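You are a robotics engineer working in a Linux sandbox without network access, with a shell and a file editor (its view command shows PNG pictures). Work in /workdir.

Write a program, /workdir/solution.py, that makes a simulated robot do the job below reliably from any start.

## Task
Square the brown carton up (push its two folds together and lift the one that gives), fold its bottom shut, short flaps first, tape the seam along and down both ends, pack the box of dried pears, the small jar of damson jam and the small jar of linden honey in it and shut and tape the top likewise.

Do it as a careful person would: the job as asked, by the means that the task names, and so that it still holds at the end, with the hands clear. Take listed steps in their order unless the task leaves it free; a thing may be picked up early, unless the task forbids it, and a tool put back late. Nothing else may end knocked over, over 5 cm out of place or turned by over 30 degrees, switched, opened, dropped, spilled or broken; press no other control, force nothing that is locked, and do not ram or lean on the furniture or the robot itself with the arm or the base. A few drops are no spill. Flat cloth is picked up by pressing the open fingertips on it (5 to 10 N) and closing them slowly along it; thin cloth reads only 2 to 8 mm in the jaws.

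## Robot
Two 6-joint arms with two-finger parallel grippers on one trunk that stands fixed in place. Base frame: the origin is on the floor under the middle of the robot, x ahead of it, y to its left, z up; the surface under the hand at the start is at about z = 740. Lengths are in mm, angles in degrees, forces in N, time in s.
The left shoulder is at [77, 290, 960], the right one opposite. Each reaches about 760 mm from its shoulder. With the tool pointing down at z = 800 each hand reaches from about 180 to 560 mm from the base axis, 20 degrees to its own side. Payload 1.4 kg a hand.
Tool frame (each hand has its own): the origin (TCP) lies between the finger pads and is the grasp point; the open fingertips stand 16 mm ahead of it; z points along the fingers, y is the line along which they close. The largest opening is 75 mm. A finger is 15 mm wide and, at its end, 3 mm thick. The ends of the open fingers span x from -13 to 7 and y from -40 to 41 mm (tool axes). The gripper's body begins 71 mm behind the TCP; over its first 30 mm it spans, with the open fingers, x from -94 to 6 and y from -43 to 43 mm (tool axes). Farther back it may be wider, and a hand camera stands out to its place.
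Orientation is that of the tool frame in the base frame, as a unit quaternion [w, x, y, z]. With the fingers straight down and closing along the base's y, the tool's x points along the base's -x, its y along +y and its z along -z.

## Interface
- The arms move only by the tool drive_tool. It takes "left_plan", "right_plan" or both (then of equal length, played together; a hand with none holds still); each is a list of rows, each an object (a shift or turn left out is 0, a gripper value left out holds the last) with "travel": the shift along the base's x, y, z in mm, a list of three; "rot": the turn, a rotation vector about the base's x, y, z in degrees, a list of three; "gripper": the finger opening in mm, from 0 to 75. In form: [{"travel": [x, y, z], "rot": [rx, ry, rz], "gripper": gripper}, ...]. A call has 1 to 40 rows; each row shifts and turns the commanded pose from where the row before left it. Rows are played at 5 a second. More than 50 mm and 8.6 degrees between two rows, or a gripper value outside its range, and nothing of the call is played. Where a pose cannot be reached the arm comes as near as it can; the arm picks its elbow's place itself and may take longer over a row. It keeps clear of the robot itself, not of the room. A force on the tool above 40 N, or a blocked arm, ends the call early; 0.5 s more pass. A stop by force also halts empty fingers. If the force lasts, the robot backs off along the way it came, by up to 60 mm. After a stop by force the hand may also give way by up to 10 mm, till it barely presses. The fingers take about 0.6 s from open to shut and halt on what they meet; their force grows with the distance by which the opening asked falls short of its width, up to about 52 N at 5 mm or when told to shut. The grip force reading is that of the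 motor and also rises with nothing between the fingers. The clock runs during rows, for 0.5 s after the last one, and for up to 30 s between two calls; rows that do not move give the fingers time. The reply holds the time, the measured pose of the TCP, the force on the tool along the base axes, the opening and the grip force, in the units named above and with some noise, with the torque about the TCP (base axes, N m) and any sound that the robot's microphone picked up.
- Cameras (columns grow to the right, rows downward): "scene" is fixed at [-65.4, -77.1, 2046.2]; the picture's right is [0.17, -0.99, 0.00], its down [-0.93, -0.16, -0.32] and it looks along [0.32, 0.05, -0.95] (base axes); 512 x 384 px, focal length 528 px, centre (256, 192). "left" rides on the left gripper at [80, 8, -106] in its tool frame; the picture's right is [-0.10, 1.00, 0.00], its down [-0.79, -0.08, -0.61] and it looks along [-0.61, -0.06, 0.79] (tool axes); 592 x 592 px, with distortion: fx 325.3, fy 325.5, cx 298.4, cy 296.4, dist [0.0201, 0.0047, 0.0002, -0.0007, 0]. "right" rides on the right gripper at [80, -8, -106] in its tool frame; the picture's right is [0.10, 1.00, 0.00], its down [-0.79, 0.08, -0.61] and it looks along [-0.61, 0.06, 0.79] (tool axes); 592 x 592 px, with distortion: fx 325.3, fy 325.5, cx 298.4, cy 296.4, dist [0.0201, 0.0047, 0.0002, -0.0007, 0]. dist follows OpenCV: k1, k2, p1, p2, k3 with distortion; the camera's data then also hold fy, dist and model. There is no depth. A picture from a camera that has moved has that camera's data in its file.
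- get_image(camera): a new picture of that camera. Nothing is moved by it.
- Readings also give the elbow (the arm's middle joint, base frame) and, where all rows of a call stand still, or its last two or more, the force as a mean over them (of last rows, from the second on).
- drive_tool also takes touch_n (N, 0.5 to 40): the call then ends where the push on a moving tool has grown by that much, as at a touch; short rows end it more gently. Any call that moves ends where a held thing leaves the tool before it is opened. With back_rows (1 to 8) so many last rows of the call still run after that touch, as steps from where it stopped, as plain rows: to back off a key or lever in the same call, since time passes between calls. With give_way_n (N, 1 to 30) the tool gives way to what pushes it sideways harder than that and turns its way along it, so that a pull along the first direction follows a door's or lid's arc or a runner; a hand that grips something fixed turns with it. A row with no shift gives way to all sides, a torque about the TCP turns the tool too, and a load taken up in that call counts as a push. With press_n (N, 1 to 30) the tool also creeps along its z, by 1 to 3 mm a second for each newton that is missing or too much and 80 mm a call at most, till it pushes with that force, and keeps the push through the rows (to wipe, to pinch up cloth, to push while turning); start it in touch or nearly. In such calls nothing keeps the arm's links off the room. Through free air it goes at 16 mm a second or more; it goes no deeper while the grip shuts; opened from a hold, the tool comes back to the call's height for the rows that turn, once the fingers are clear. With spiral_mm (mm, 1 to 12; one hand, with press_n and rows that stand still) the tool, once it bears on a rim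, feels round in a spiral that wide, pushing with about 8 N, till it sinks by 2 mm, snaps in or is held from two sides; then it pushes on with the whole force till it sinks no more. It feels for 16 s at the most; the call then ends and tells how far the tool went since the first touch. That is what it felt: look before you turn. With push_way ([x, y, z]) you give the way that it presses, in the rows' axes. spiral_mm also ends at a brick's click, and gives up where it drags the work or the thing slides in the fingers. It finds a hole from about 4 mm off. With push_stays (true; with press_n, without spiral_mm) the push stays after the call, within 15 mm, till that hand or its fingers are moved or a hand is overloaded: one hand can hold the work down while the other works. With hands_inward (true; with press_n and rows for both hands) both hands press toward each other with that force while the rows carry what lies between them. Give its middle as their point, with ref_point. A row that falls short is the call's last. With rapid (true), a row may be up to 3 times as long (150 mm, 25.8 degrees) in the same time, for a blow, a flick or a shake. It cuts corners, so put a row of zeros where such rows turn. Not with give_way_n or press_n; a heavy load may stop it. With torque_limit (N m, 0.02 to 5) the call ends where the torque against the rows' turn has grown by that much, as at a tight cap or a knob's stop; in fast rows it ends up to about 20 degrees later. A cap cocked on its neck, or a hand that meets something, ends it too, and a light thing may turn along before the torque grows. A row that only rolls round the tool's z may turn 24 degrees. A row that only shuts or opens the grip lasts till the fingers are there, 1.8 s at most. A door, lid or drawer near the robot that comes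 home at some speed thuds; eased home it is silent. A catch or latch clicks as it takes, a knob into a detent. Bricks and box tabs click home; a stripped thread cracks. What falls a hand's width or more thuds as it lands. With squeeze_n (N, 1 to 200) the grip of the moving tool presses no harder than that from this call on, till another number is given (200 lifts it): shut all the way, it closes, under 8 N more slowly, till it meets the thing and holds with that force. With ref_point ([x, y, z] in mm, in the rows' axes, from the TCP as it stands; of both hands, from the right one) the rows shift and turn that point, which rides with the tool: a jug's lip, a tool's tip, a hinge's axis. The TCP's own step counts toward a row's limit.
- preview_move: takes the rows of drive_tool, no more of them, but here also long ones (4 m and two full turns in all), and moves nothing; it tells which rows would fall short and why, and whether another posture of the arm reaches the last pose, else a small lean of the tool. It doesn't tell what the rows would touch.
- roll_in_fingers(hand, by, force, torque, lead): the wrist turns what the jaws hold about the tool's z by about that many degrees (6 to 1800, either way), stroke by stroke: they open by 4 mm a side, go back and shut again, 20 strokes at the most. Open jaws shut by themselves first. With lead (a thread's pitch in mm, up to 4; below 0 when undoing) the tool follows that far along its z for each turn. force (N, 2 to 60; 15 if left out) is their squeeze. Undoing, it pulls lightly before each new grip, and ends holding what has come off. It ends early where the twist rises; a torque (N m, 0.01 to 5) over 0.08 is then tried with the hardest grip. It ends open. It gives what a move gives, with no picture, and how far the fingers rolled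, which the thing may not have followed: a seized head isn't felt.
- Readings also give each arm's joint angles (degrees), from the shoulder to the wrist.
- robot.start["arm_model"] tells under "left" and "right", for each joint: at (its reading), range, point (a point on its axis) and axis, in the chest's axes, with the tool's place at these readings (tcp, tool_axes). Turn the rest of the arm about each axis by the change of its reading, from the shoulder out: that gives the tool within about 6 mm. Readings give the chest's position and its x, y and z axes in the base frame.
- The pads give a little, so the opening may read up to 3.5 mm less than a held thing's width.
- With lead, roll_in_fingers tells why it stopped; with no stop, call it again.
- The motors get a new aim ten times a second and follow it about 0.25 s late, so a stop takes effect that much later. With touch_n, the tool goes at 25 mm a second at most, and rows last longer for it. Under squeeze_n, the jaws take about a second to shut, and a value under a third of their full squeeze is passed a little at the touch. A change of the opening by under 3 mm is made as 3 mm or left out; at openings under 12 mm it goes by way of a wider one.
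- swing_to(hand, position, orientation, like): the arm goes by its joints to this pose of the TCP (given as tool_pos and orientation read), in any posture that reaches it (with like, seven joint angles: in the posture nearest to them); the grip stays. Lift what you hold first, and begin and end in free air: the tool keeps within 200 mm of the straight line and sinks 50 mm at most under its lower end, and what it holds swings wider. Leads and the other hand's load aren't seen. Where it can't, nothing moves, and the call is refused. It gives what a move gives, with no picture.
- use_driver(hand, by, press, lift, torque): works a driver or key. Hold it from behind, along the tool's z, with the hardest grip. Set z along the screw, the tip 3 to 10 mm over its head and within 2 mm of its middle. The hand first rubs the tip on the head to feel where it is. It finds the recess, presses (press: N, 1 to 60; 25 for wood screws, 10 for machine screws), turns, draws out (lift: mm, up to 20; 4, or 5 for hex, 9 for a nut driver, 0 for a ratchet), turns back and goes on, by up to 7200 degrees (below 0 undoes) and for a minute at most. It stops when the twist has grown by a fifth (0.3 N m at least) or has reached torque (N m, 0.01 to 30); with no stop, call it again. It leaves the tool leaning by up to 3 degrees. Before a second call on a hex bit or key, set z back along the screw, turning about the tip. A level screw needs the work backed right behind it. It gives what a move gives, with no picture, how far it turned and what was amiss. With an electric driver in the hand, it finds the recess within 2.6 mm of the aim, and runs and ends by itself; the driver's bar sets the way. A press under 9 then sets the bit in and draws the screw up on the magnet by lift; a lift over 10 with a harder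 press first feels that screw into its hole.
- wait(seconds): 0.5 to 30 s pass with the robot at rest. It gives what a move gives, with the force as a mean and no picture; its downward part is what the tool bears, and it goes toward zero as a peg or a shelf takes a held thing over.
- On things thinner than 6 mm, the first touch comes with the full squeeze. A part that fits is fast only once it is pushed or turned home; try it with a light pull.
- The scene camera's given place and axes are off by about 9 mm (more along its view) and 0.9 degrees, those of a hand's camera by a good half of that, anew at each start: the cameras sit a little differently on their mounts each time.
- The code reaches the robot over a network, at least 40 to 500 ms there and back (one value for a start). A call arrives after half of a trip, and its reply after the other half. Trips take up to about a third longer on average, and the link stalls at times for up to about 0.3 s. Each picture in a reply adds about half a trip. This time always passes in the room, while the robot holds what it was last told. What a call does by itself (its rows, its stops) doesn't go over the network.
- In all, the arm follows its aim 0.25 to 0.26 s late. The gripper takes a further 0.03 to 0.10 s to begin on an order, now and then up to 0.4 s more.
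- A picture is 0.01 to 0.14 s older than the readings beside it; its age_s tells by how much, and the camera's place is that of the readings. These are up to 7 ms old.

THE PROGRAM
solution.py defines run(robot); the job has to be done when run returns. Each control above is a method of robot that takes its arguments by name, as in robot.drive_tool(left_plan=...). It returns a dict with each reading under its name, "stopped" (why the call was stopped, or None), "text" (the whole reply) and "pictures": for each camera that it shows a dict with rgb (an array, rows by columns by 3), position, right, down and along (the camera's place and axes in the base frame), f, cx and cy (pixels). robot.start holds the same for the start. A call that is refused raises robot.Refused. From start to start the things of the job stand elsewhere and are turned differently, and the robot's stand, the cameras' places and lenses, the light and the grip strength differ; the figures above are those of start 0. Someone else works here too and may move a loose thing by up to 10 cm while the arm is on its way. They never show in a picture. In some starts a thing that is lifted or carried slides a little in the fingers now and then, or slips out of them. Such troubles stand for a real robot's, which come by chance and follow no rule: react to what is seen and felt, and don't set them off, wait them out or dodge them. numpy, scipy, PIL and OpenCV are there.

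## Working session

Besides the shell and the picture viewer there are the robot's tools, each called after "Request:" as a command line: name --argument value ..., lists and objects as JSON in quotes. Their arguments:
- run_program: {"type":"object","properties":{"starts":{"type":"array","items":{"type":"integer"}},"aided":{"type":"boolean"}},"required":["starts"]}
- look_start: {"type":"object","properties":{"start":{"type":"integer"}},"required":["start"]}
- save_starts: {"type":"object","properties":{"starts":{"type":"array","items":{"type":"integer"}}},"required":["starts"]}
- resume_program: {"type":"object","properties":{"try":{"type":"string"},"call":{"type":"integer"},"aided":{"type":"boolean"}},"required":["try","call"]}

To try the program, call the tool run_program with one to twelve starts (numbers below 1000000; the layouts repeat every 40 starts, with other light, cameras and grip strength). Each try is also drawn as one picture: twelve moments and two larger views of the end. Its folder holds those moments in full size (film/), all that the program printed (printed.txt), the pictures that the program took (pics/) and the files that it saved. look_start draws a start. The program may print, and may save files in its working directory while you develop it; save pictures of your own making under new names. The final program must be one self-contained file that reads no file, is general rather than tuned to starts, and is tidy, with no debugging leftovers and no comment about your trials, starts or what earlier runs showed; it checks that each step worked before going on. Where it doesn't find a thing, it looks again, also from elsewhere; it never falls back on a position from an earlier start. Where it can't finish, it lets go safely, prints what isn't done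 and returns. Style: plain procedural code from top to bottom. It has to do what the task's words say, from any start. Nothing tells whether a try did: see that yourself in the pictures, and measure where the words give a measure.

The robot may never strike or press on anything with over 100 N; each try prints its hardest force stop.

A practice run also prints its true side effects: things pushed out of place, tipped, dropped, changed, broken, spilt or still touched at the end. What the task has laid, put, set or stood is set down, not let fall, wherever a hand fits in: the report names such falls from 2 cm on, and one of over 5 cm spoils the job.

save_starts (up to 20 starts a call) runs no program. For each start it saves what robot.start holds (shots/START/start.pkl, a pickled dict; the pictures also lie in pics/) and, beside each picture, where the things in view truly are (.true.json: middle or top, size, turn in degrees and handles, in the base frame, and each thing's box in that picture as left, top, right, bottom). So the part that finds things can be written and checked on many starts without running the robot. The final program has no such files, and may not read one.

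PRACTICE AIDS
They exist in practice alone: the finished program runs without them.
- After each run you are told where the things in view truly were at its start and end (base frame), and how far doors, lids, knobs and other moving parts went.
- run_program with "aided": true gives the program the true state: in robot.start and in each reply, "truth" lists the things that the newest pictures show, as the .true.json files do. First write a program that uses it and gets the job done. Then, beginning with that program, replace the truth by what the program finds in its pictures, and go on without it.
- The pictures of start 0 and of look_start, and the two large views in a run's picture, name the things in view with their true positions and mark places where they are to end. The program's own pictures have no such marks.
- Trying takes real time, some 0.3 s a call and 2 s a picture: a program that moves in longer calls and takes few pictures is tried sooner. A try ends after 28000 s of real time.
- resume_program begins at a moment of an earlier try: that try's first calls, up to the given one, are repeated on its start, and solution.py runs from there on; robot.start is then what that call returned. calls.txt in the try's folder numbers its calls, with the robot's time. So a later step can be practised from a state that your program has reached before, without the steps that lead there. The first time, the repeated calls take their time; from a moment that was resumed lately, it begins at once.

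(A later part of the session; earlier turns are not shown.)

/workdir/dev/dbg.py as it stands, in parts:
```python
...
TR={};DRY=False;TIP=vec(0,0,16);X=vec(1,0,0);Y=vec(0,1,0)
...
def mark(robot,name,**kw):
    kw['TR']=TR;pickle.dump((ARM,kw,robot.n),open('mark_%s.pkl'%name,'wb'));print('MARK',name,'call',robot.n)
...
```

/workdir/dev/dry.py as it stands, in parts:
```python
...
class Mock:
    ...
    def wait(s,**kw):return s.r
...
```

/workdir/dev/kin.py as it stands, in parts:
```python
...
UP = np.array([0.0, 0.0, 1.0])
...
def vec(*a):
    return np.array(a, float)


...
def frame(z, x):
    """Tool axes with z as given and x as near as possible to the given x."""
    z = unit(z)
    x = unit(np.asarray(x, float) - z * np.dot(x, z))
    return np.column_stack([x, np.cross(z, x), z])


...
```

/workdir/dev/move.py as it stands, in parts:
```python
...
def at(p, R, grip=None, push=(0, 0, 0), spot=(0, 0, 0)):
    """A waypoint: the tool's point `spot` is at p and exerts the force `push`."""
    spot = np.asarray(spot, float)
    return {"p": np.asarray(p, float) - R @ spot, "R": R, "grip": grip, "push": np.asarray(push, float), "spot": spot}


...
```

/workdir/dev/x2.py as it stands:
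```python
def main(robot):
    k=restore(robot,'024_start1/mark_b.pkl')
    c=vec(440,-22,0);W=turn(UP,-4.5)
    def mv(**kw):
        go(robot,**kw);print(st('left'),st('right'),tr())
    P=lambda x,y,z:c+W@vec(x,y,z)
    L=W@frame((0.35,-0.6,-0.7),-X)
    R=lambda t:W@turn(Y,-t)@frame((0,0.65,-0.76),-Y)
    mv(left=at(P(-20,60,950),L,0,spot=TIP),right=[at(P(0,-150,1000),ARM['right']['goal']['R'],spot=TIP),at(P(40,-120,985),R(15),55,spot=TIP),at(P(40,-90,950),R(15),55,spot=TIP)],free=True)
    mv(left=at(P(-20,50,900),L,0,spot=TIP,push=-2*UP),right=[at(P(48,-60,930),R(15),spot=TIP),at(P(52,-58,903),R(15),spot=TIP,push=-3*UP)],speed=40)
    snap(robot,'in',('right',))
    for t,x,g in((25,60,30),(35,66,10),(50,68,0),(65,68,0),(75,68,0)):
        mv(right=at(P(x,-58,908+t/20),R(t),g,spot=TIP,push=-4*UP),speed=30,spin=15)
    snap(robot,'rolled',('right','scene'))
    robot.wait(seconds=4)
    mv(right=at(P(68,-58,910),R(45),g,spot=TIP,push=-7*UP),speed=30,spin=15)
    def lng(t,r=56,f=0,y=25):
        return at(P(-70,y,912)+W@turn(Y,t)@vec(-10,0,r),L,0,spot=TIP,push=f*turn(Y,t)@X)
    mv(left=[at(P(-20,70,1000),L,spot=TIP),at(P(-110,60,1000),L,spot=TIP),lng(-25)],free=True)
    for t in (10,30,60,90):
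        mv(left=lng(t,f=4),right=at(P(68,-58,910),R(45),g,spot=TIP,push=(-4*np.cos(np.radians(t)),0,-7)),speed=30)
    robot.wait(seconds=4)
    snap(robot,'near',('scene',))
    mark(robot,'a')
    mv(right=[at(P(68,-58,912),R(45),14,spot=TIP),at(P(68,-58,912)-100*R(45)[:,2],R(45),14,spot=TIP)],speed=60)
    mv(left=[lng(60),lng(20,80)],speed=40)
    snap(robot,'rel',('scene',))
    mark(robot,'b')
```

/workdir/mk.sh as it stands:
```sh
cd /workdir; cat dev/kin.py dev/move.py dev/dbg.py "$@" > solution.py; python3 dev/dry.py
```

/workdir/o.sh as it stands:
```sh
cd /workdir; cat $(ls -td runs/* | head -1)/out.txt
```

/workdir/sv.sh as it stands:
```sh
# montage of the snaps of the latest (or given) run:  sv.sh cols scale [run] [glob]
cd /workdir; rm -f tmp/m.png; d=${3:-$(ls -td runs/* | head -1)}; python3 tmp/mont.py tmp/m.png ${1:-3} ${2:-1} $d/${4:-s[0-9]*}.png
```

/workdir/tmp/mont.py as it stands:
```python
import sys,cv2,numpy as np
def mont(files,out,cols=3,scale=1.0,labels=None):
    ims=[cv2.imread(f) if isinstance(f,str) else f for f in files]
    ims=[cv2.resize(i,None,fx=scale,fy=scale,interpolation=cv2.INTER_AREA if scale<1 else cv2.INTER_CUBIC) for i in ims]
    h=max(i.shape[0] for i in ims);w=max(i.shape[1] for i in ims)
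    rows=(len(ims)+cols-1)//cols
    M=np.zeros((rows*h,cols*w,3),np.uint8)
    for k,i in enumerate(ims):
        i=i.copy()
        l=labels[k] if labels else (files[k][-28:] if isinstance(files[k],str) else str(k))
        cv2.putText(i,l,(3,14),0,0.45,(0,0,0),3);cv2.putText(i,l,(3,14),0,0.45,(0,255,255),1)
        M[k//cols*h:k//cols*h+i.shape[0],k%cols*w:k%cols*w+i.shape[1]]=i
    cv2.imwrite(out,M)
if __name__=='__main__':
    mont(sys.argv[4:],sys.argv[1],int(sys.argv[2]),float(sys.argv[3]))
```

Request:
resume_program --try "024_start1" --call 123 --aided true

```text
start 1: the program ran to its end; ended at 403 s after 22 calls; force stops 0; side effects: none; picture: runs/027_start1/film.png
truly, at the start (base frame, mm): brown carton middle [446.0, -31.0, 742.0], turned -75.0 degrees; box of dried pears middle [648.0, 197.0, 770.0], turned -98.0 degrees; brown carton inside top [403.0, -43.0, 813.0], turned -75.0 degrees; small jar of damson jam middle [620.0, 29.0, 776.0], turned 70.0 degrees; small jar of linden honey middle [533.0, 219.0, 776.0], turned -125.0 degrees; brown carton front bottom flap middle [363.0, -54.0, 742.0], turned to 0.0 degrees (shut 90.0, open 0.0); brown carton left bottom flap middle [359.0, -24.0, 748.0], turned to 0.0 degrees (shut 90.0, open 0.0); brown carton back bottom flap middle [399.0, -189.0, 751.0], turned to 0.0 degrees (shut 90.0, open 0.0); brown carton left wall middle [438.0, -2.0, 748.0], turned to 2.0 degrees (shut 90.0, open 0.0); brown carton right bottom flap middle [411.0, -217.0, 744.0], turned to -0.0 degrees (shut 90.0, open 0.0); brown carton back wall middle [482.0, -167.0, 751.0], turned to 178.0 degrees (shut 90.0, open 0.0); brown carton right wall middle [490.0, -196.0, 744.0], turned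 to 2.0 degrees (shut 90.0, open 0.0); brown carton left top flap middle [518.0, 19.0, 748.0], turned to 0.0 degrees (shut 90.0, open 0.0); brown carton front top flap middle [529.0, -9.0, 742.0], turned to 0.0 degrees (shut 90.0, open 0.0); brown carton back top flap middle [566.0, -144.0, 751.0], turned to 0.0 degrees (shut 90.0, open 0.0); brown carton right top flap middle [570.0, -174.0, 744.0], turned to -0.0 degrees (shut 90.0, open 0.0)
truly, at the end (base frame, mm): brown carton middle [442.0, 5.0, 861.0], turned -132.0 degrees; box of dried pears middle [648.0, 197.0, 770.0], turned -98.0 degrees; brown carton inside top [495.0, -44.0, 906.0], turned -132.0 degrees; small jar of damson jam middle [645.0, 16.0, 776.0], turned 92.0 degrees; small jar of linden honey middle [543.0, 214.0, 776.0], turned -122.0 degrees; brown carton front bottom flap middle [441.0, 6.0, 948.0], turned to -3.4 degrees (shut 90.0, open 0.0); brown carton right bottom flap middle [450.0, -93.0, 918.0], turned to 74.3 degrees (shut 90.0, open 0.0); brown carton right wall middle [427.0, -118.0, 861.0], turned to 90.6 degrees (shut 90.0, open 0.0); brown carton back bottom flap middle [550.0, -92.0, 948.0], turned to -1.5 degrees (shut 90.0, open 0.0); brown carton left bottom flap middle [542.0, 7.0, 919.0], turned to 72.1 degrees (shut 90.0, open 0.0); brown carton back wall middle [550.0, -91.0, 861.0], turned to 89.4 degrees (shut 90.0, open 0.0); brown carton right top flap middle [427.0, -118.0, 779.0], turned to -0.0 degrees (shut 90.0, open 0.0); brown carton left wall middle [565.0, 32.0, 861.0], turned to 90.6 degrees (shut 90.0, open 0.0); brown carton front top flap middle [443.0, 5.0, 775.0], turned to 0.5 degrees (shut 90.0, open 0.0); brown carton back top flap middle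 [549.0, -90.0, 775.0], turned to 1.5 degrees (shut 90.0, open 0.0); brown carton left top flap middle [564.0, 31.0, 779.0], turned to 1.4 degrees (shut 90.0, open 0.0)
truly, parts that move: brown carton front bottom flap turns from 90 (shut) to 0 (open) degrees: 0 at the start, -18.2 to 0.8 on the way, -3.4 at the end; brown carton left bottom flap turns from 90 (shut) to 0 (open) degrees: 0 at the start, 0 to 107.3 on the way, 72.1 at the end; brown carton back bottom flap turns from 90 (shut) to 0 (open) degrees: 0 at the start, -2.4 to 0 on the way, -1.5 at the end; brown carton left wall turns from 90 (shut) to 0 (open) degrees: 2 at the start, 2 to 93.1 on the way, 90.6 at the end; brown carton right bottom flap turns from 90 (shut) to 0 (open) degrees: -0 at the start, -0 to 125.4 on the way, 74.3 at the end; brown carton back wall turns from 90 (shut) to 0 (open) degrees: 178 at the start, 86.9 to 178 on the way, 89.4 at the end; brown carton right wall turns from 90 (shut) to 0 (open) degrees: 2 at the start, 2 to 93.1 on the way, 90.6 at the end; brown carton left top flap turns from 90 (shut) to 0 (open) degrees: 0 at the start, 0 to 1.5 on the way, 1.4 at the end
```

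```bash
cd /workdir && ./o.sh | sed 's/lt1 rt0//; s/ lw.*//'; ./sv.sh 5 0.6
```

```text
l p[424.  52. 959.] e[ 4.  2. -2.] F[ 0. -0.  2.] g0 r p[ 462. -125.  956.] e[-7.  0. -6.] F[ 1. -1.  2.] g55 C[369, -13, 861] y-95 t90 Kb-1 fb-1 lb72 rb71 ft0  Kw92
l p[423.  42. 908.] e[ 4.  2. -3.] F[ 0. -0.  3.] g0 r p[486. -93. 919.] e[3. 1. 4.] F[ 0. -1.  6.] g55 C[377, -17, 861] y-92 t90 Kb-1 fb-1 lb106 rb107 ft0  Kw92
127 in C[377, -17, 861] y-92 t90 Kb-1 fb-1 lb106 rb107 ft0  Kw92
l p[423.  41. 908.] e[ 4.  2. -3.] F[0. 1. 3.] g0 r p[481. -92. 912.] e[-8.  2. -9.] F[4. 2. 3.] g30 C[377, -17, 861] y-92 t90 Kb-1 fb-1 lb106 rb116 ft0  Kw92
l p[423.  41. 908.] e[ 4.  2. -3.] F[-0.  1.  4.] g0 r p[483. -93. 909.] e[-11.   1. -11.] F[2. 2. 2.] g10 C[377, -17, 861] y-92 t90 Kb-1 fb-1 lb106 rb117 ft0  Kw92
l p[423.  40. 908.] e[ 4.  1. -4.] F[ 0. -0.  2.] g0 r p[488. -95. 909.] e[ -5.  -0. -10.] F[2. 1. 4.] g0 C[376, -17, 861] y-92 t90 Kb-1 fb-3 lb106 rb110 ft1  Kw92
l p[423.  40. 907.] e[ 4.  1. -4.] F[ 1. -0.  2.] g0 r p[495. -97. 916.] e[ 3. -3. -1.] F[ 1. -1.  7.] g0 C[370, -17, 861] y-94 t90 Kb-1 fb-7 lb107 rb93 ft3  Kw92
l p[423.  40. 907.] e[ 4.  1. -4.] F[-1.  1.  3.] g0 r p[498. -98. 930.] e[ 8. -3. 15.] F[-0. -2. 12.] g0 C[375, -17, 861] y-94 t90 Kb-2 fb-18 lb106 rb79 ft0  Kw89
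134 rolled C[375, -17, 861] y-94 t90 Kb-2 fb-18 lb106 rb75 Kt0 ft0  Kw89
l p[423.  40. 906.] e[ 4.  1. -5.] F[-1.  0.  4.] g0 r p[ 497. -100.  912.] e[ 3. -5. -7.] F[0. 0. 2.] g0 C[370, -15, 861] y-95 t90 Kb-1 fb-7 lb107 rb107 Kt0 ft1  Kw88
l p[331.  25. 961.] e[-4.  4. -8.] F[-0. -0.  2.] g0 r p[ 493. -100.  908.] e[ -1.  -5. -10.] F[1. 0. 3.] g0 C[367, -14, 861] y-96 t90 Kb-1 fb-7 lb72 rb114 Kt-1 ft2  Kw88
l p[386.  22. 987.] e[19.  3.  7.] F[-5.  2. -1.] g0 r p[480. -95. 898.] e[-14.  -0. -21.] F[2. 1. 4.] g0 C[397, 2, 870] y-113 t90 Kb-1 fb-3 lb72 rb123 Kt-1 ft1  Kw86
l p[401.  22. 978.] e[14.  5.  2.] F[-5.  1. -1.] g0 r p[478. -96. 895.] e[-16.  -1. -23.] F[3. 1. 4.] g0 C[410, 6, 874] y-120 t90 Kb-1 fb-1 lb72 rb125 Kt0 ft1  Kw86
l p[417.  21. 956.] e[ 6.  6. -4.] F[-6.  3.  1.] g0 r p[479. -98. 895.] e[-15.  -4. -23.] F[3. 0. 4.] g0 C[424, 5, 874] y-125 t91 Kb-1 fb0 lb72 rb124 Kt3 ft0  Kw86
l p[431.  21. 934.] e[8. 7. 0.] F[-0.  2.  4.] g0 r p[ 482. -100.  897.] e[-11.  -6. -22.] F[0. 1. 3.] g0 C[439, 4, 870] y-131 t90 Kb-1 fb0 lb72 rb120 Kt3 ft0  Kw87
143 near C[440, 4, 869] y-131 t90 Kb-1 fb0 lb72 rb120 Kt3 ft-1  Kw87
MARK a call 143
l p[428.  23. 921.] e[  4.   9. -12.] F[ 1.  0. -0.] g0 r p[ 444. -153.  989.] e[ 8.  2. 15.] F[2. 2. 1.] g14 C[442, 5, 861] y-132 t90 Kb-1 fb-3 lb72 rb74 Kt1 ft0  Kw89
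l p[ 390.   16. 1008.] e[ 5. -1.  6.] F[ 0. -0. -1.] g0 r p[ 441. -153.  986.] e[ 6.  2. 12.] F[3. 2. 1.] g14 C[442, 5, 861] y-132 t90 Kb-1 fb-3 lb72 rb74 Kt1 ft0  Kw89
146 rel C[442, 5, 861] y-132 t90 Kb-1 fb-3 lb72 rb74 Kt1 ft0  Kw89
MARK b call 146
```

View /workdir/tmp/m.png

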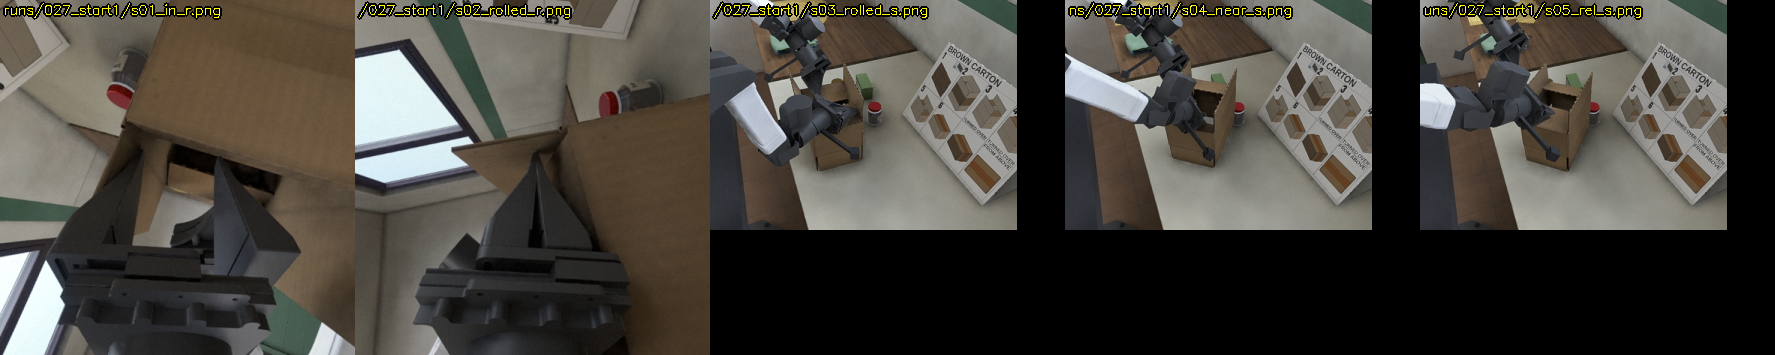

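```bash
cd /workdir && python3 - <<'E'
s=open('dev/x2.py').read()
s=s.replace("at(P(40,-120,985),R(15),55,spot=TIP),at(P(40,-90,950),R(15),55,spot=TIP)","at(P(45,-125,985),R(10),50,spot=IN(50)),at(P(48,-90,950),R(10),50,spot=IN(50))")
s=s.replace("at(P(48,-60,930),R(15),spot=TIP),at(P(52,-58,903),R(15),spot=TIP,push=-3*UP)","at(P(52,-62,930),R(10),spot=IN(50)),at(P(54,-62,907),R(15),spot=IN(50),push=-2*UP)")
s=s.replace("at(P(x,-58,908+t/20),R(t),g,spot=TIP,push=-4*UP)","at(P(x,-62,908+t/20),R(t),g,spot=IN(g),push=-3*UP)").replace("(50,68,0),(65,68,0),(75,68,0)","(50,68,0),(65,68,0)").replace("-58","-62")
s=s.replace("    L=W@","    IN=lambda g:vec(0,g/2,16)\n    L=W@").replace("frame((0,0.65,-0.76)","frame((0,0.7,-0.7)")
s=s.replace("    robot.wait(seconds=4)\n    mv(right","    assert DRY or TR['back bottom flap']['now']>30;mark(robot,'r')\n    robot.wait(seconds=4)\n    mv(right")
open('dev/x2.py','w').write(s)
E
./mk.sh dev/x2.py
```

```text
dry left [20. -8. 93. 15. 60. 31.] [ 32.  22. 119.  38.  69.  44.] t=32
dry right [  5. -10.  74. -47.  48. -79.] [ 23.  29. 142.  59.  72.  33.] t=32
```

Request:
resume_program --try "024_start1" --call 123 --aided true

```text
start 1: the program ran to its end; ended at 364 s after 5 calls; force stops 0; side effects: parcel back is still touched; parcel left bottom is still touched; parcel right bottom is still touched; parcel back bottom is still touched; picture: runs/028_start1/film.png
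truly, at the start (base frame, mm): brown carton middle [446.0, -31.0, 742.0], turned -75.0 degrees; box of dried pears middle [648.0, 197.0, 770.0], turned -98.0 degrees; brown carton inside top [403.0, -43.0, 813.0], turned -75.0 degrees; small jar of damson jam middle [620.0, 29.0, 776.0], turned 70.0 degrees; small jar of linden honey middle [533.0, 219.0, 776.0], turned -125.0 degrees; brown carton front bottom flap middle [363.0, -54.0, 742.0], turned to 0.0 degrees (shut 90.0, open 0.0); brown carton left bottom flap middle [359.0, -24.0, 748.0], turned to 0.0 degrees (shut 90.0, open 0.0); brown carton back bottom flap middle [399.0, -189.0, 751.0], turned to 0.0 degrees (shut 90.0, open 0.0); brown carton left wall middle [438.0, -2.0, 748.0], turned to 2.0 degrees (shut 90.0, open 0.0); brown carton right bottom flap middle [411.0, -217.0, 744.0], turned to -0.0 degrees (shut 90.0, open 0.0); brown carton back wall middle [482.0, -167.0, 751.0], turned to 178.0 degrees (shut 90.0, open 0.0); brown carton right wall middle [490.0, -196.0, 744.0], turned to 2.0 degrees (shut 90.0, open 0.0); brown carton left top flap middle [518.0, 19.0, 748.0], turned to 0.0 degrees (shut 90.0, open 0.0); brown carton front top flap middle [529.0, -9.0, 742.0], turned to 0.0 degrees (shut 90.0, open 0.0); brown carton back top flap middle [566.0, -144.0, 751.0], turned to 0.0 degrees (shut 90.0, open 0.0); brown carton right top flap middle [570.0, -174.0, 744.0], turned to -0.0 degrees (shut 90.0, open 0.0)
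truly, at the end (base frame, mm): brown carton middle [370.0, -11.0, 861.0], turned -98.0 degrees; box of dried pears middle [648.0, 197.0, 770.0], turned -98.0 degrees; brown carton inside top [441.0, -20.0, 906.0], turned -98.0 degrees; small jar of damson jam middle [620.0, 29.0, 776.0], turned 70.0 degrees; brown carton left bottom flap middle [448.0, 44.0, 899.0], turned to 105.8 degrees (shut 90.0, open 0.0); brown carton right bottom flap middle [434.0, -89.0, 906.0], turned to 94.1 degrees (shut 90.0, open 0.0); brown carton left wall middle [454.0, 78.0, 862.0], turned to 87.5 degrees (shut 90.0, open 0.0); brown carton back bottom flap middle [494.0, -33.0, 943.0], turned to 29.4 degrees (shut 90.0, open 0.0); brown carton front bottom flap middle [369.0, -11.0, 948.0], turned to -1.4 degrees (shut 90.0, open 0.0); brown carton right wall middle [428.0, -124.0, 862.0], turned to 87.5 degrees (shut 90.0, open 0.0); brown carton back wall middle [512.0, -35.0, 862.0], turned to 92.5 degrees (shut 90.0, open 0.0); brown carton left top flap middle [454.0, 77.0, 779.0], turned to 1.2 degrees (shut 90.0, open 0.0); brown carton front top flap middle [370.0, -11.0, 775.0], turned to 0.2 degrees (shut 90.0, open 0.0); brown carton right top flap middle [428.0, -124.0, 779.0], turned to 0.0 degrees (shut 90.0, open 0.0); brown carton back top flap middle [512.0, -35.0, 775.0], turned to -0.3 degrees (shut 90.0, open 0.0); carton leaflet middle [840.0, -185.0, 873.0], turned -86.0 degrees
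truly, parts that move: brown carton front bottom flap turns from 90 (shut) to 0 (open) degrees: 0 at the start, -1.4 to 0 on the way, -1.4 at the end; brown carton left bottom flap turns from 90 (shut) to 0 (open) degrees: 0 at the start, 0 to 106.2 on the way, 105.8 at the end; brown carton back bottom flap turns from 90 (shut) to 0 (open) degrees: 0 at the start, -1.4 to 29.4 on the way, 29.4 at the end; brown carton left wall turns from 90 (shut) to 0 (open) degrees: 2 at the start, 2 to 87.5 on the way, 87.5 at the end; brown carton right bottom flap turns from 90 (shut) to 0 (open) degrees: -0 at the start, -0 to 98.9 on the way, 94.1 at the end; brown carton back wall turns from 90 (shut) to 0 (open) degrees: 178 at the start, 92.5 to 178 on the way, 92.5 at the end; brown carton right wall turns from 90 (shut) to 0 (open) degrees: 2 at the start, 2 to 87.5 on the way, 87.5 at the end; brown carton left top flap turns from 90 (shut) to 0 (open) degrees: 0 at the start, 0 to 1.2 on the way, 1.2 at the end
```

```bash
cd /workdir && ./o.sh | sed 's/lt1 rt0//; s/ lw.*//'; ./sv.sh 5 0.6
```

```text
l p[424.  52. 960.] e[ 4.  2. -2.] F[-0. -0.  2.] g0 r p[ 496. -128.  960.] e[-7.  1. -5.] F[ 1. -1.  2.] g50 C[369, -13, 861] y-95 t90 Kb-1 fb-1 lb72 rb71 ft0  Kw92
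l p[421.  43. 908.] e[ 2.  3. -3.] F[0. 0. 3.] g0 r p[ 513. -101.  926.] e[ 4. -0.  2.] F[5. 0. 2.] g50 C[369, -13, 861] y-95 t90 Kb-1 fb-1 lb106 rb98 ft0  Kw92
127 in C[369, -13, 861] y-95 t90 Kb-1 fb-1 lb106 rb98 ft0  Kw92
l p[421.  42. 908.] e[ 2.  2. -3.] F[-0. -0.  3.] g0 r p[ 508. -102.  926.] e[ 5. -2. -0.] F[5. 0. 2.] g30 C[366, -12, 861] y-96 t90 Kb3 fb-1 lb106 rb98 ft0  Kw92
   ! 129 stopped in row 4 (right hand): the held thing left the tool; the commanded pose is now the measured one
line 234 line 250 line 241 line 169 Trouble('a move was stopped: stopped in row 4 (right hand): the held thing left the tool; the commanded pose is now the measured one')
```

View /workdir/tmp/m.png

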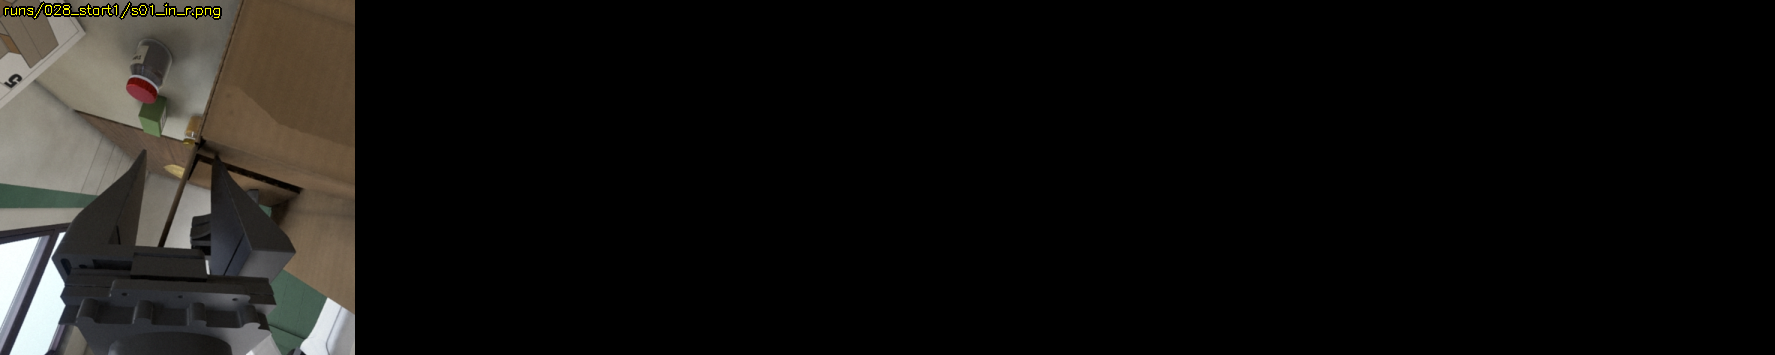

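```bash
cd /workdir && ls && cat dev/kin.py dev/move.py dev/dbg.py && cat mk.sh sv.sh o.sh
```

```text
dev
mk.sh
o.sh
pics
runs
shots
solution.py
start0
sv.sh
tmp
import numpy as np
import cv2
from scipy.spatial.transform import Rotation as Rot

UP = np.array([0.0, 0.0, 1.0])
SIDE = {"left": 1.0, "right": -1.0}
JOINT_LOW = np.array([-148.0, -88.0, 2.0, -88.0, 2.0, -118.0])
JOINT_HIGH = np.array([173.0, 118.0, 175.0, 88.0, 178.0, 118.0])


def vec(*a):
    return np.array(a, float)


def unit(v):
    v = np.asarray(v, float)
    return v / np.linalg.norm(v)


def turn(axis, deg):
    return Rot.from_rotvec(unit(axis) * np.radians(deg)).as_matrix()


def frame(z, x):
    """Tool axes with z as given and x as near as possible to the given x."""
    z = unit(z)
    x = unit(np.asarray(x, float) - z * np.dot(x, z))
    return np.column_stack([x, np.cross(z, x), z])


def joints_for(hand, p, R):
    """Joint angles for a tool pose; the elbow's angle is below 14 where the pose is out of reach."""
    s = SIDE[hand]
    w = p - R @ vec(44, 0, 166.25) - vec(60, 300 * s, 960)
    a = np.arctan2(w[1], w[0])
    local = turn(UP, -np.degrees(a)) @ R
    z = local[:, 2]
    yaw = np.arcsin(np.clip(z[1], -1, 1))
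    pitch = np.arctan2(-z[2], z[0])
    r = np.hypot(w[0], w[1]) - 20 - 74 * np.cos(pitch)
    h = w[2] + 74 * np.sin(pitch)
    d = np.hypot(r, h)
    bend = np.arccos(np.clip((d * d - 264 ** 2 - 252.24 ** 2) / (2 * 264 * 252.24), -1, 1))
    q2 = 90 - np.degrees(np.arctan2(h, r) + np.arctan2(252.24 * np.sin(bend), 264 + 252.24 * np.cos(bend)))
    q3 = np.degrees(bend) + 13.76
    q4 = np.degrees(pitch) - q2 - q3 + 90
    y = turn(UP, -np.degrees(yaw)) @ turn((0, 1, 0), -np.degrees(pitch)) @ local[:, 1]
    roll = np.degrees(np.arctan2(y[2], y[1]))
    return vec(-s * np.degrees(a), q2, q3 - max(0.0, d - 516.24), q4, 90 + s * np.degrees(yaw), -s * roll)


def pose_for(hand, q):
    """Tool pose at these joint angles."""
    s = SIDE[hand]
    base = turn(UP, -s * q[0])
    upper = base @ turn((0, 1, 0), q[1])
    fore = upper @ turn((0, 1, 0), q[2] - 90)
    wrist = fore @ turn((0, 1, 0), q[3])
    R = wrist @ turn(UP, s * (q[4] - 90)) @ turn((1, 0, 0), -s * q[5]) @ turn((0, 1, 0), 90)
    p = (vec(60, 300 * s, 960) + base @ vec(20, 0, 0) + upper @ vec(0, 0, 264) + fore @ vec(245, 0, 60)
         + wrist @ vec(74, 0, 0) + R @ vec(44, 0, 166.25))
    return p, R


LAG = np.array([0.35, 1.2, 0.85, 0.8, 0.8, 0.8])
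STIFF = np.array([80.0, 80.0, 80.0, 10.0, 10.0, 10.0])
ARM = {"left": {}, "right": {}}


class Trouble(Exception):
    """A step did not work."""


def note(reply):
    for hand, arm in ARM.items():
        w, x, y, z = reply[hand + "_orientation"]
        arm["p"] = vec(*reply[hand + "_tool_pos"])
        arm["R"] = Rot.from_quat([x, y, z, w]).as_matrix()
        arm["q"] = np.delete(vec(*reply[hand + "_joint angles"]), 2)
        arm["gap"] = reply[hand + "_opening"]
        arm["force"] = vec(*reply[hand + "_wrist_force"])


def reset_aim(hand):
    arm = ARM[hand]
    arm["aim"] = (arm["p"], arm["R"])
    arm["goal"] = at(arm["p"], arm["R"])
    arm["way"] = np.zeros(6)
    arm["bias"] = np.zeros(6)


def at(p, R, grip=None, push=(0, 0, 0), spot=(0, 0, 0)):
    """A waypoint: the tool's point `spot` is at p and exerts the force `push`."""
    spot = np.asarray(spot, float)
    return {"p": np.asarray(p, float) - R @ spot, "R": R, "grip": grip, "push": np.asarray(push, float), "spot": spot}


def between(a, b, t):
    R = Rot.from_rotvec(t * Rot.from_matrix(b["R"] @ a["R"].T).as_rotvec()).as_matrix() @ a["R"]
    spot = b["spot"]
    p = (1 - t) * (a["p"] + a["R"] @ spot) + t * (b["p"] + b["R"] @ spot)
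    return at(p, R, b["grip"], (1 - t) * a["push"] + t * b["push"], spot)


def levers(hand, q, spot):
    """How far the tool's point moves, in mm for a degree of each joint."""
    poses = [pose_for(hand, q + d) for d in np.vstack([np.zeros(6), 0.01 * np.eye(6)])]
    points = np.array([p + R @ spot for p, R in poses])
    return (points[1:] - points[0]) / 0.01


def wind_up(hand, q, w):
    """How far the soft joints have to be led for the waypoint's push."""
    torque = np.zeros(6)
    if w["push"].any():
        torque += levers(hand, q, w["spot"]) @ w["push"]
    if ARM[hand].get("load"):
        weight, middle = ARM[hand]["load"]
        torque += levers(hand, q, middle) @ UP * weight
    return np.degrees(np.degrees(torque / 1000) / STIFF)


def go(robot, left=None, right=None, speed=150, spin=30, free=False):
    """Play the waypoints of one or both hands, leading each joint by its friction's lag."""
    paths = {h: [w] if isinstance(w, dict) else list(w) for h, w in (("left", left), ("right", right)) if w is not None}
    count = max(len(p) for p in paths.values())
    paths = {h: [ARM[h]["goal"]] + p + p[-1:] * (count - len(p)) for h, p in paths.items()}
    steps = {h: [] for h in paths}
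    for k in range(count):
        n = 1
        for path in paths.values():
            a, b = path[k], path[k + 1]
            angle = np.degrees(Rot.from_matrix(b["R"] @ a["R"].T).magnitude())
            n = max(n, np.linalg.norm(b["p"] - a["p"]) * 5 / speed, angle * 5 / spin, np.linalg.norm(b["push"] - a["push"]) / 2)
        n = int(np.ceil(n - 1e-6))
        for h, path in paths.items():
            steps[h] += [between(path[k], path[k + 1], (i + 1) / n) for i in range(n)]
    aims, moved = {}, {}
    for h in paths:
        arm = ARM[h]
        last = joints_for(h, arm["goal"]["p"], arm["goal"]["R"])
        aims[h], run_on, way = [arm["aim"]], np.zeros(6), arm["way"]
        for w in steps[h]:
            q = joints_for(h, w["p"], w["R"])
            if np.any(q < JOINT_LOW + vec(0, 0, 14, -1, 0, 0)) or np.any(q > JOINT_HIGH + 1):
                raise Trouble("the %s hand cannot reach %s (joints %s)" % (h, w["p"].round(), q.round()))
            way = np.clip(way + (q - last) / 0.15, -1, 1)
            run_on = np.where((q - last) * run_on < 0, 0, run_on) + q - last
            led = q + LAG * way + arm["bias"] + wind_up(h, q, w)
            aims[h].append(pose_for(h, np.clip(led, JOINT_LOW + vec(1, 1, 18, 1, 1, 1), JOINT_HIGH - 1)))
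            last = q
        moved[h] = (way, np.abs(run_on) > 1, last)
    plans = {h: [] for h in paths}
    for i in range(len(steps[h])):
        shifts = {h: a[i + 1][0] - a[i][0] for h, a in aims.items()}
        turns = {h: np.degrees(Rot.from_matrix(a[i + 1][1] @ a[i][1].T).as_rotvec()) for h, a in aims.items()}
        n = 1 + int(max(max(np.linalg.norm(shifts[h]) / 49, np.linalg.norm(turns[h]) / 8.5) for h in paths))
        for h in paths:
            row = {"travel": (shifts[h] / n).tolist(), "rot": (turns[h] / n).tolist()}
            if steps[h][i]["grip"] is not None:
                row["gripper"] = float(steps[h][i]["grip"])
            plans[h] += [row] * n
    for i in range(0, len(plans[h]), 40):
        reply = robot.drive_tool(**{h + "_plan": rows[i:i + 40] for h, rows in plans.items()})
        note(reply)
        if reply["stopped"]:
            for h in paths:
                reset_aim(h)
            raise Trouble("a move was stopped: %s" % reply["stopped"])
    for h, (way, ran, q) in moved.items():
        arm = ARM[h]
        arm.update(aim=aims[h][-1], goal=dict(paths[h][-1], grip=None), way=way)
        if free:
            arm["bias"] = arm["bias"] + np.where(ran, 0.8 * (q - arm["q"]), 0)
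    return reply


def grip(robot, hand, opening, squeeze=200):
    note(robot.drive_tool(**{hand + "_plan": [{"gripper": float(opening)}] * 3}, squeeze_n=squeeze))
    return ARM[hand]["gap"]


import os,time,pickle,sys,traceback
np.set_printoptions(precision=1,suppress=True,linewidth=170)
TR={};DRY=False;TIP=vec(0,0,16);X=vec(1,0,0);Y=vec(0,1,0)
class Spy:
    def __init__(s,robot):
        s.r=robot;s.start=robot.start;s.Refused=robot.Refused;s.n=0;s.last=robot.start;s.log=[];s.k=0
        s.upd(robot.start)
    def upd(s,r):
        if 'truth' in r:
            for t in TR.values(): t['old']=True
            for t in r['truth']: TR[t['name'].replace('brown carton ','')]=t
    def __getattr__(s,name):
        def f(**kw):
            r=getattr(s.r,name)(**kw);s.n+=1;s.upd(r)
            if 'time_s' in r:
                s.last=r
                extra=[l for l in r['text'].split('\n') if not l.startswith(('left_','right_','chest','time_s','truth')) and 'joints allow' not in l]
                if extra: print('   !',s.n,' | '.join(extra)[:260])
            s.log.append((name,kw,{k:v for k,v in r.items() if k not in('pictures',)}))
            return r
        return f
def tr():
    o=[]
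    for n,t in TR.items():
        if t.get('old'): continue
        if n=='brown carton': o.insert(0,'C%s y%d t%s'%([int(x) for x in t['centre']],t['yaw'],t.get('tilt')))
        elif 'now' in t: o.append(''.join(w[0] for w in n.replace('back','K').split()[:2])+'%d'%t['now'])
    return ' '.join(sorted(o,key=lambda s:(s[0]!='C',s[1],s[0])))
def snap(robot,label,cams=('scene',)):
    for c in cams:
        g=robot.get_image(camera=c)
        robot.k+=1
        cv2.imwrite('s%02d_%s_%s.png'%(robot.k,label,c[0]),g['pictures'][c]['rgb'][:,:,::-1])
    print(robot.n,label,tr())
def st(h):
    a=ARM[h];return '%s p%s e%s F%s g%.0f'%(h[0],a['p'].round(),(a['p']-a['goal']['p']).round(),a['force'].round(),a['gap'])
def mark(robot,name,**kw):
    kw['TR']=TR;pickle.dump((ARM,kw,robot.n),open('mark_%s.pkl'%name,'wb'));print('MARK',name,'call',robot.n)
def restore(robot,path):
    a,kw,n=pickle.load(open('/workdir/runs/'+path,'rb'));ARM.update(a);robot.n=n;note(robot.start);TR.update(kw.pop('TR',{}));return kw
import builtins
OUT=[]
def print(*a):
    t=' '.join(str(x) for x in a)
    if DRY: builtins.print(t)
    else: open('out.txt','a').write(t+'\n')
def run(robot):
    robot=Spy(robot)
    if 'time_s' in robot.start:
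        note(robot.start)
        for h in ARM: reset_aim(h)
    try: main(robot)
    except Exception: print(' '.join('line %d'%f.lineno for f in traceback.extract_tb(sys.exc_info()[2])),repr(sys.exc_info()[1]))
    pickle.dump(robot.log,open('log.pkl','wb'))
cd /workdir; cat dev/kin.py dev/move.py dev/dbg.py "$@" > solution.py; python3 dev/dry.py
# montage of the snaps of the latest (or given) run:  sv.sh cols scale [run] [glob]
cd /workdir; rm -f tmp/m.png; d=${3:-$(ls -td runs/* | head -1)}; python3 tmp/mont.py tmp/m.png ${1:-3} ${2:-1} $d/${4:-s[0-9]*}.png
cd /workdir; cat $(ls -td runs/* | head -1)/out.txt
```

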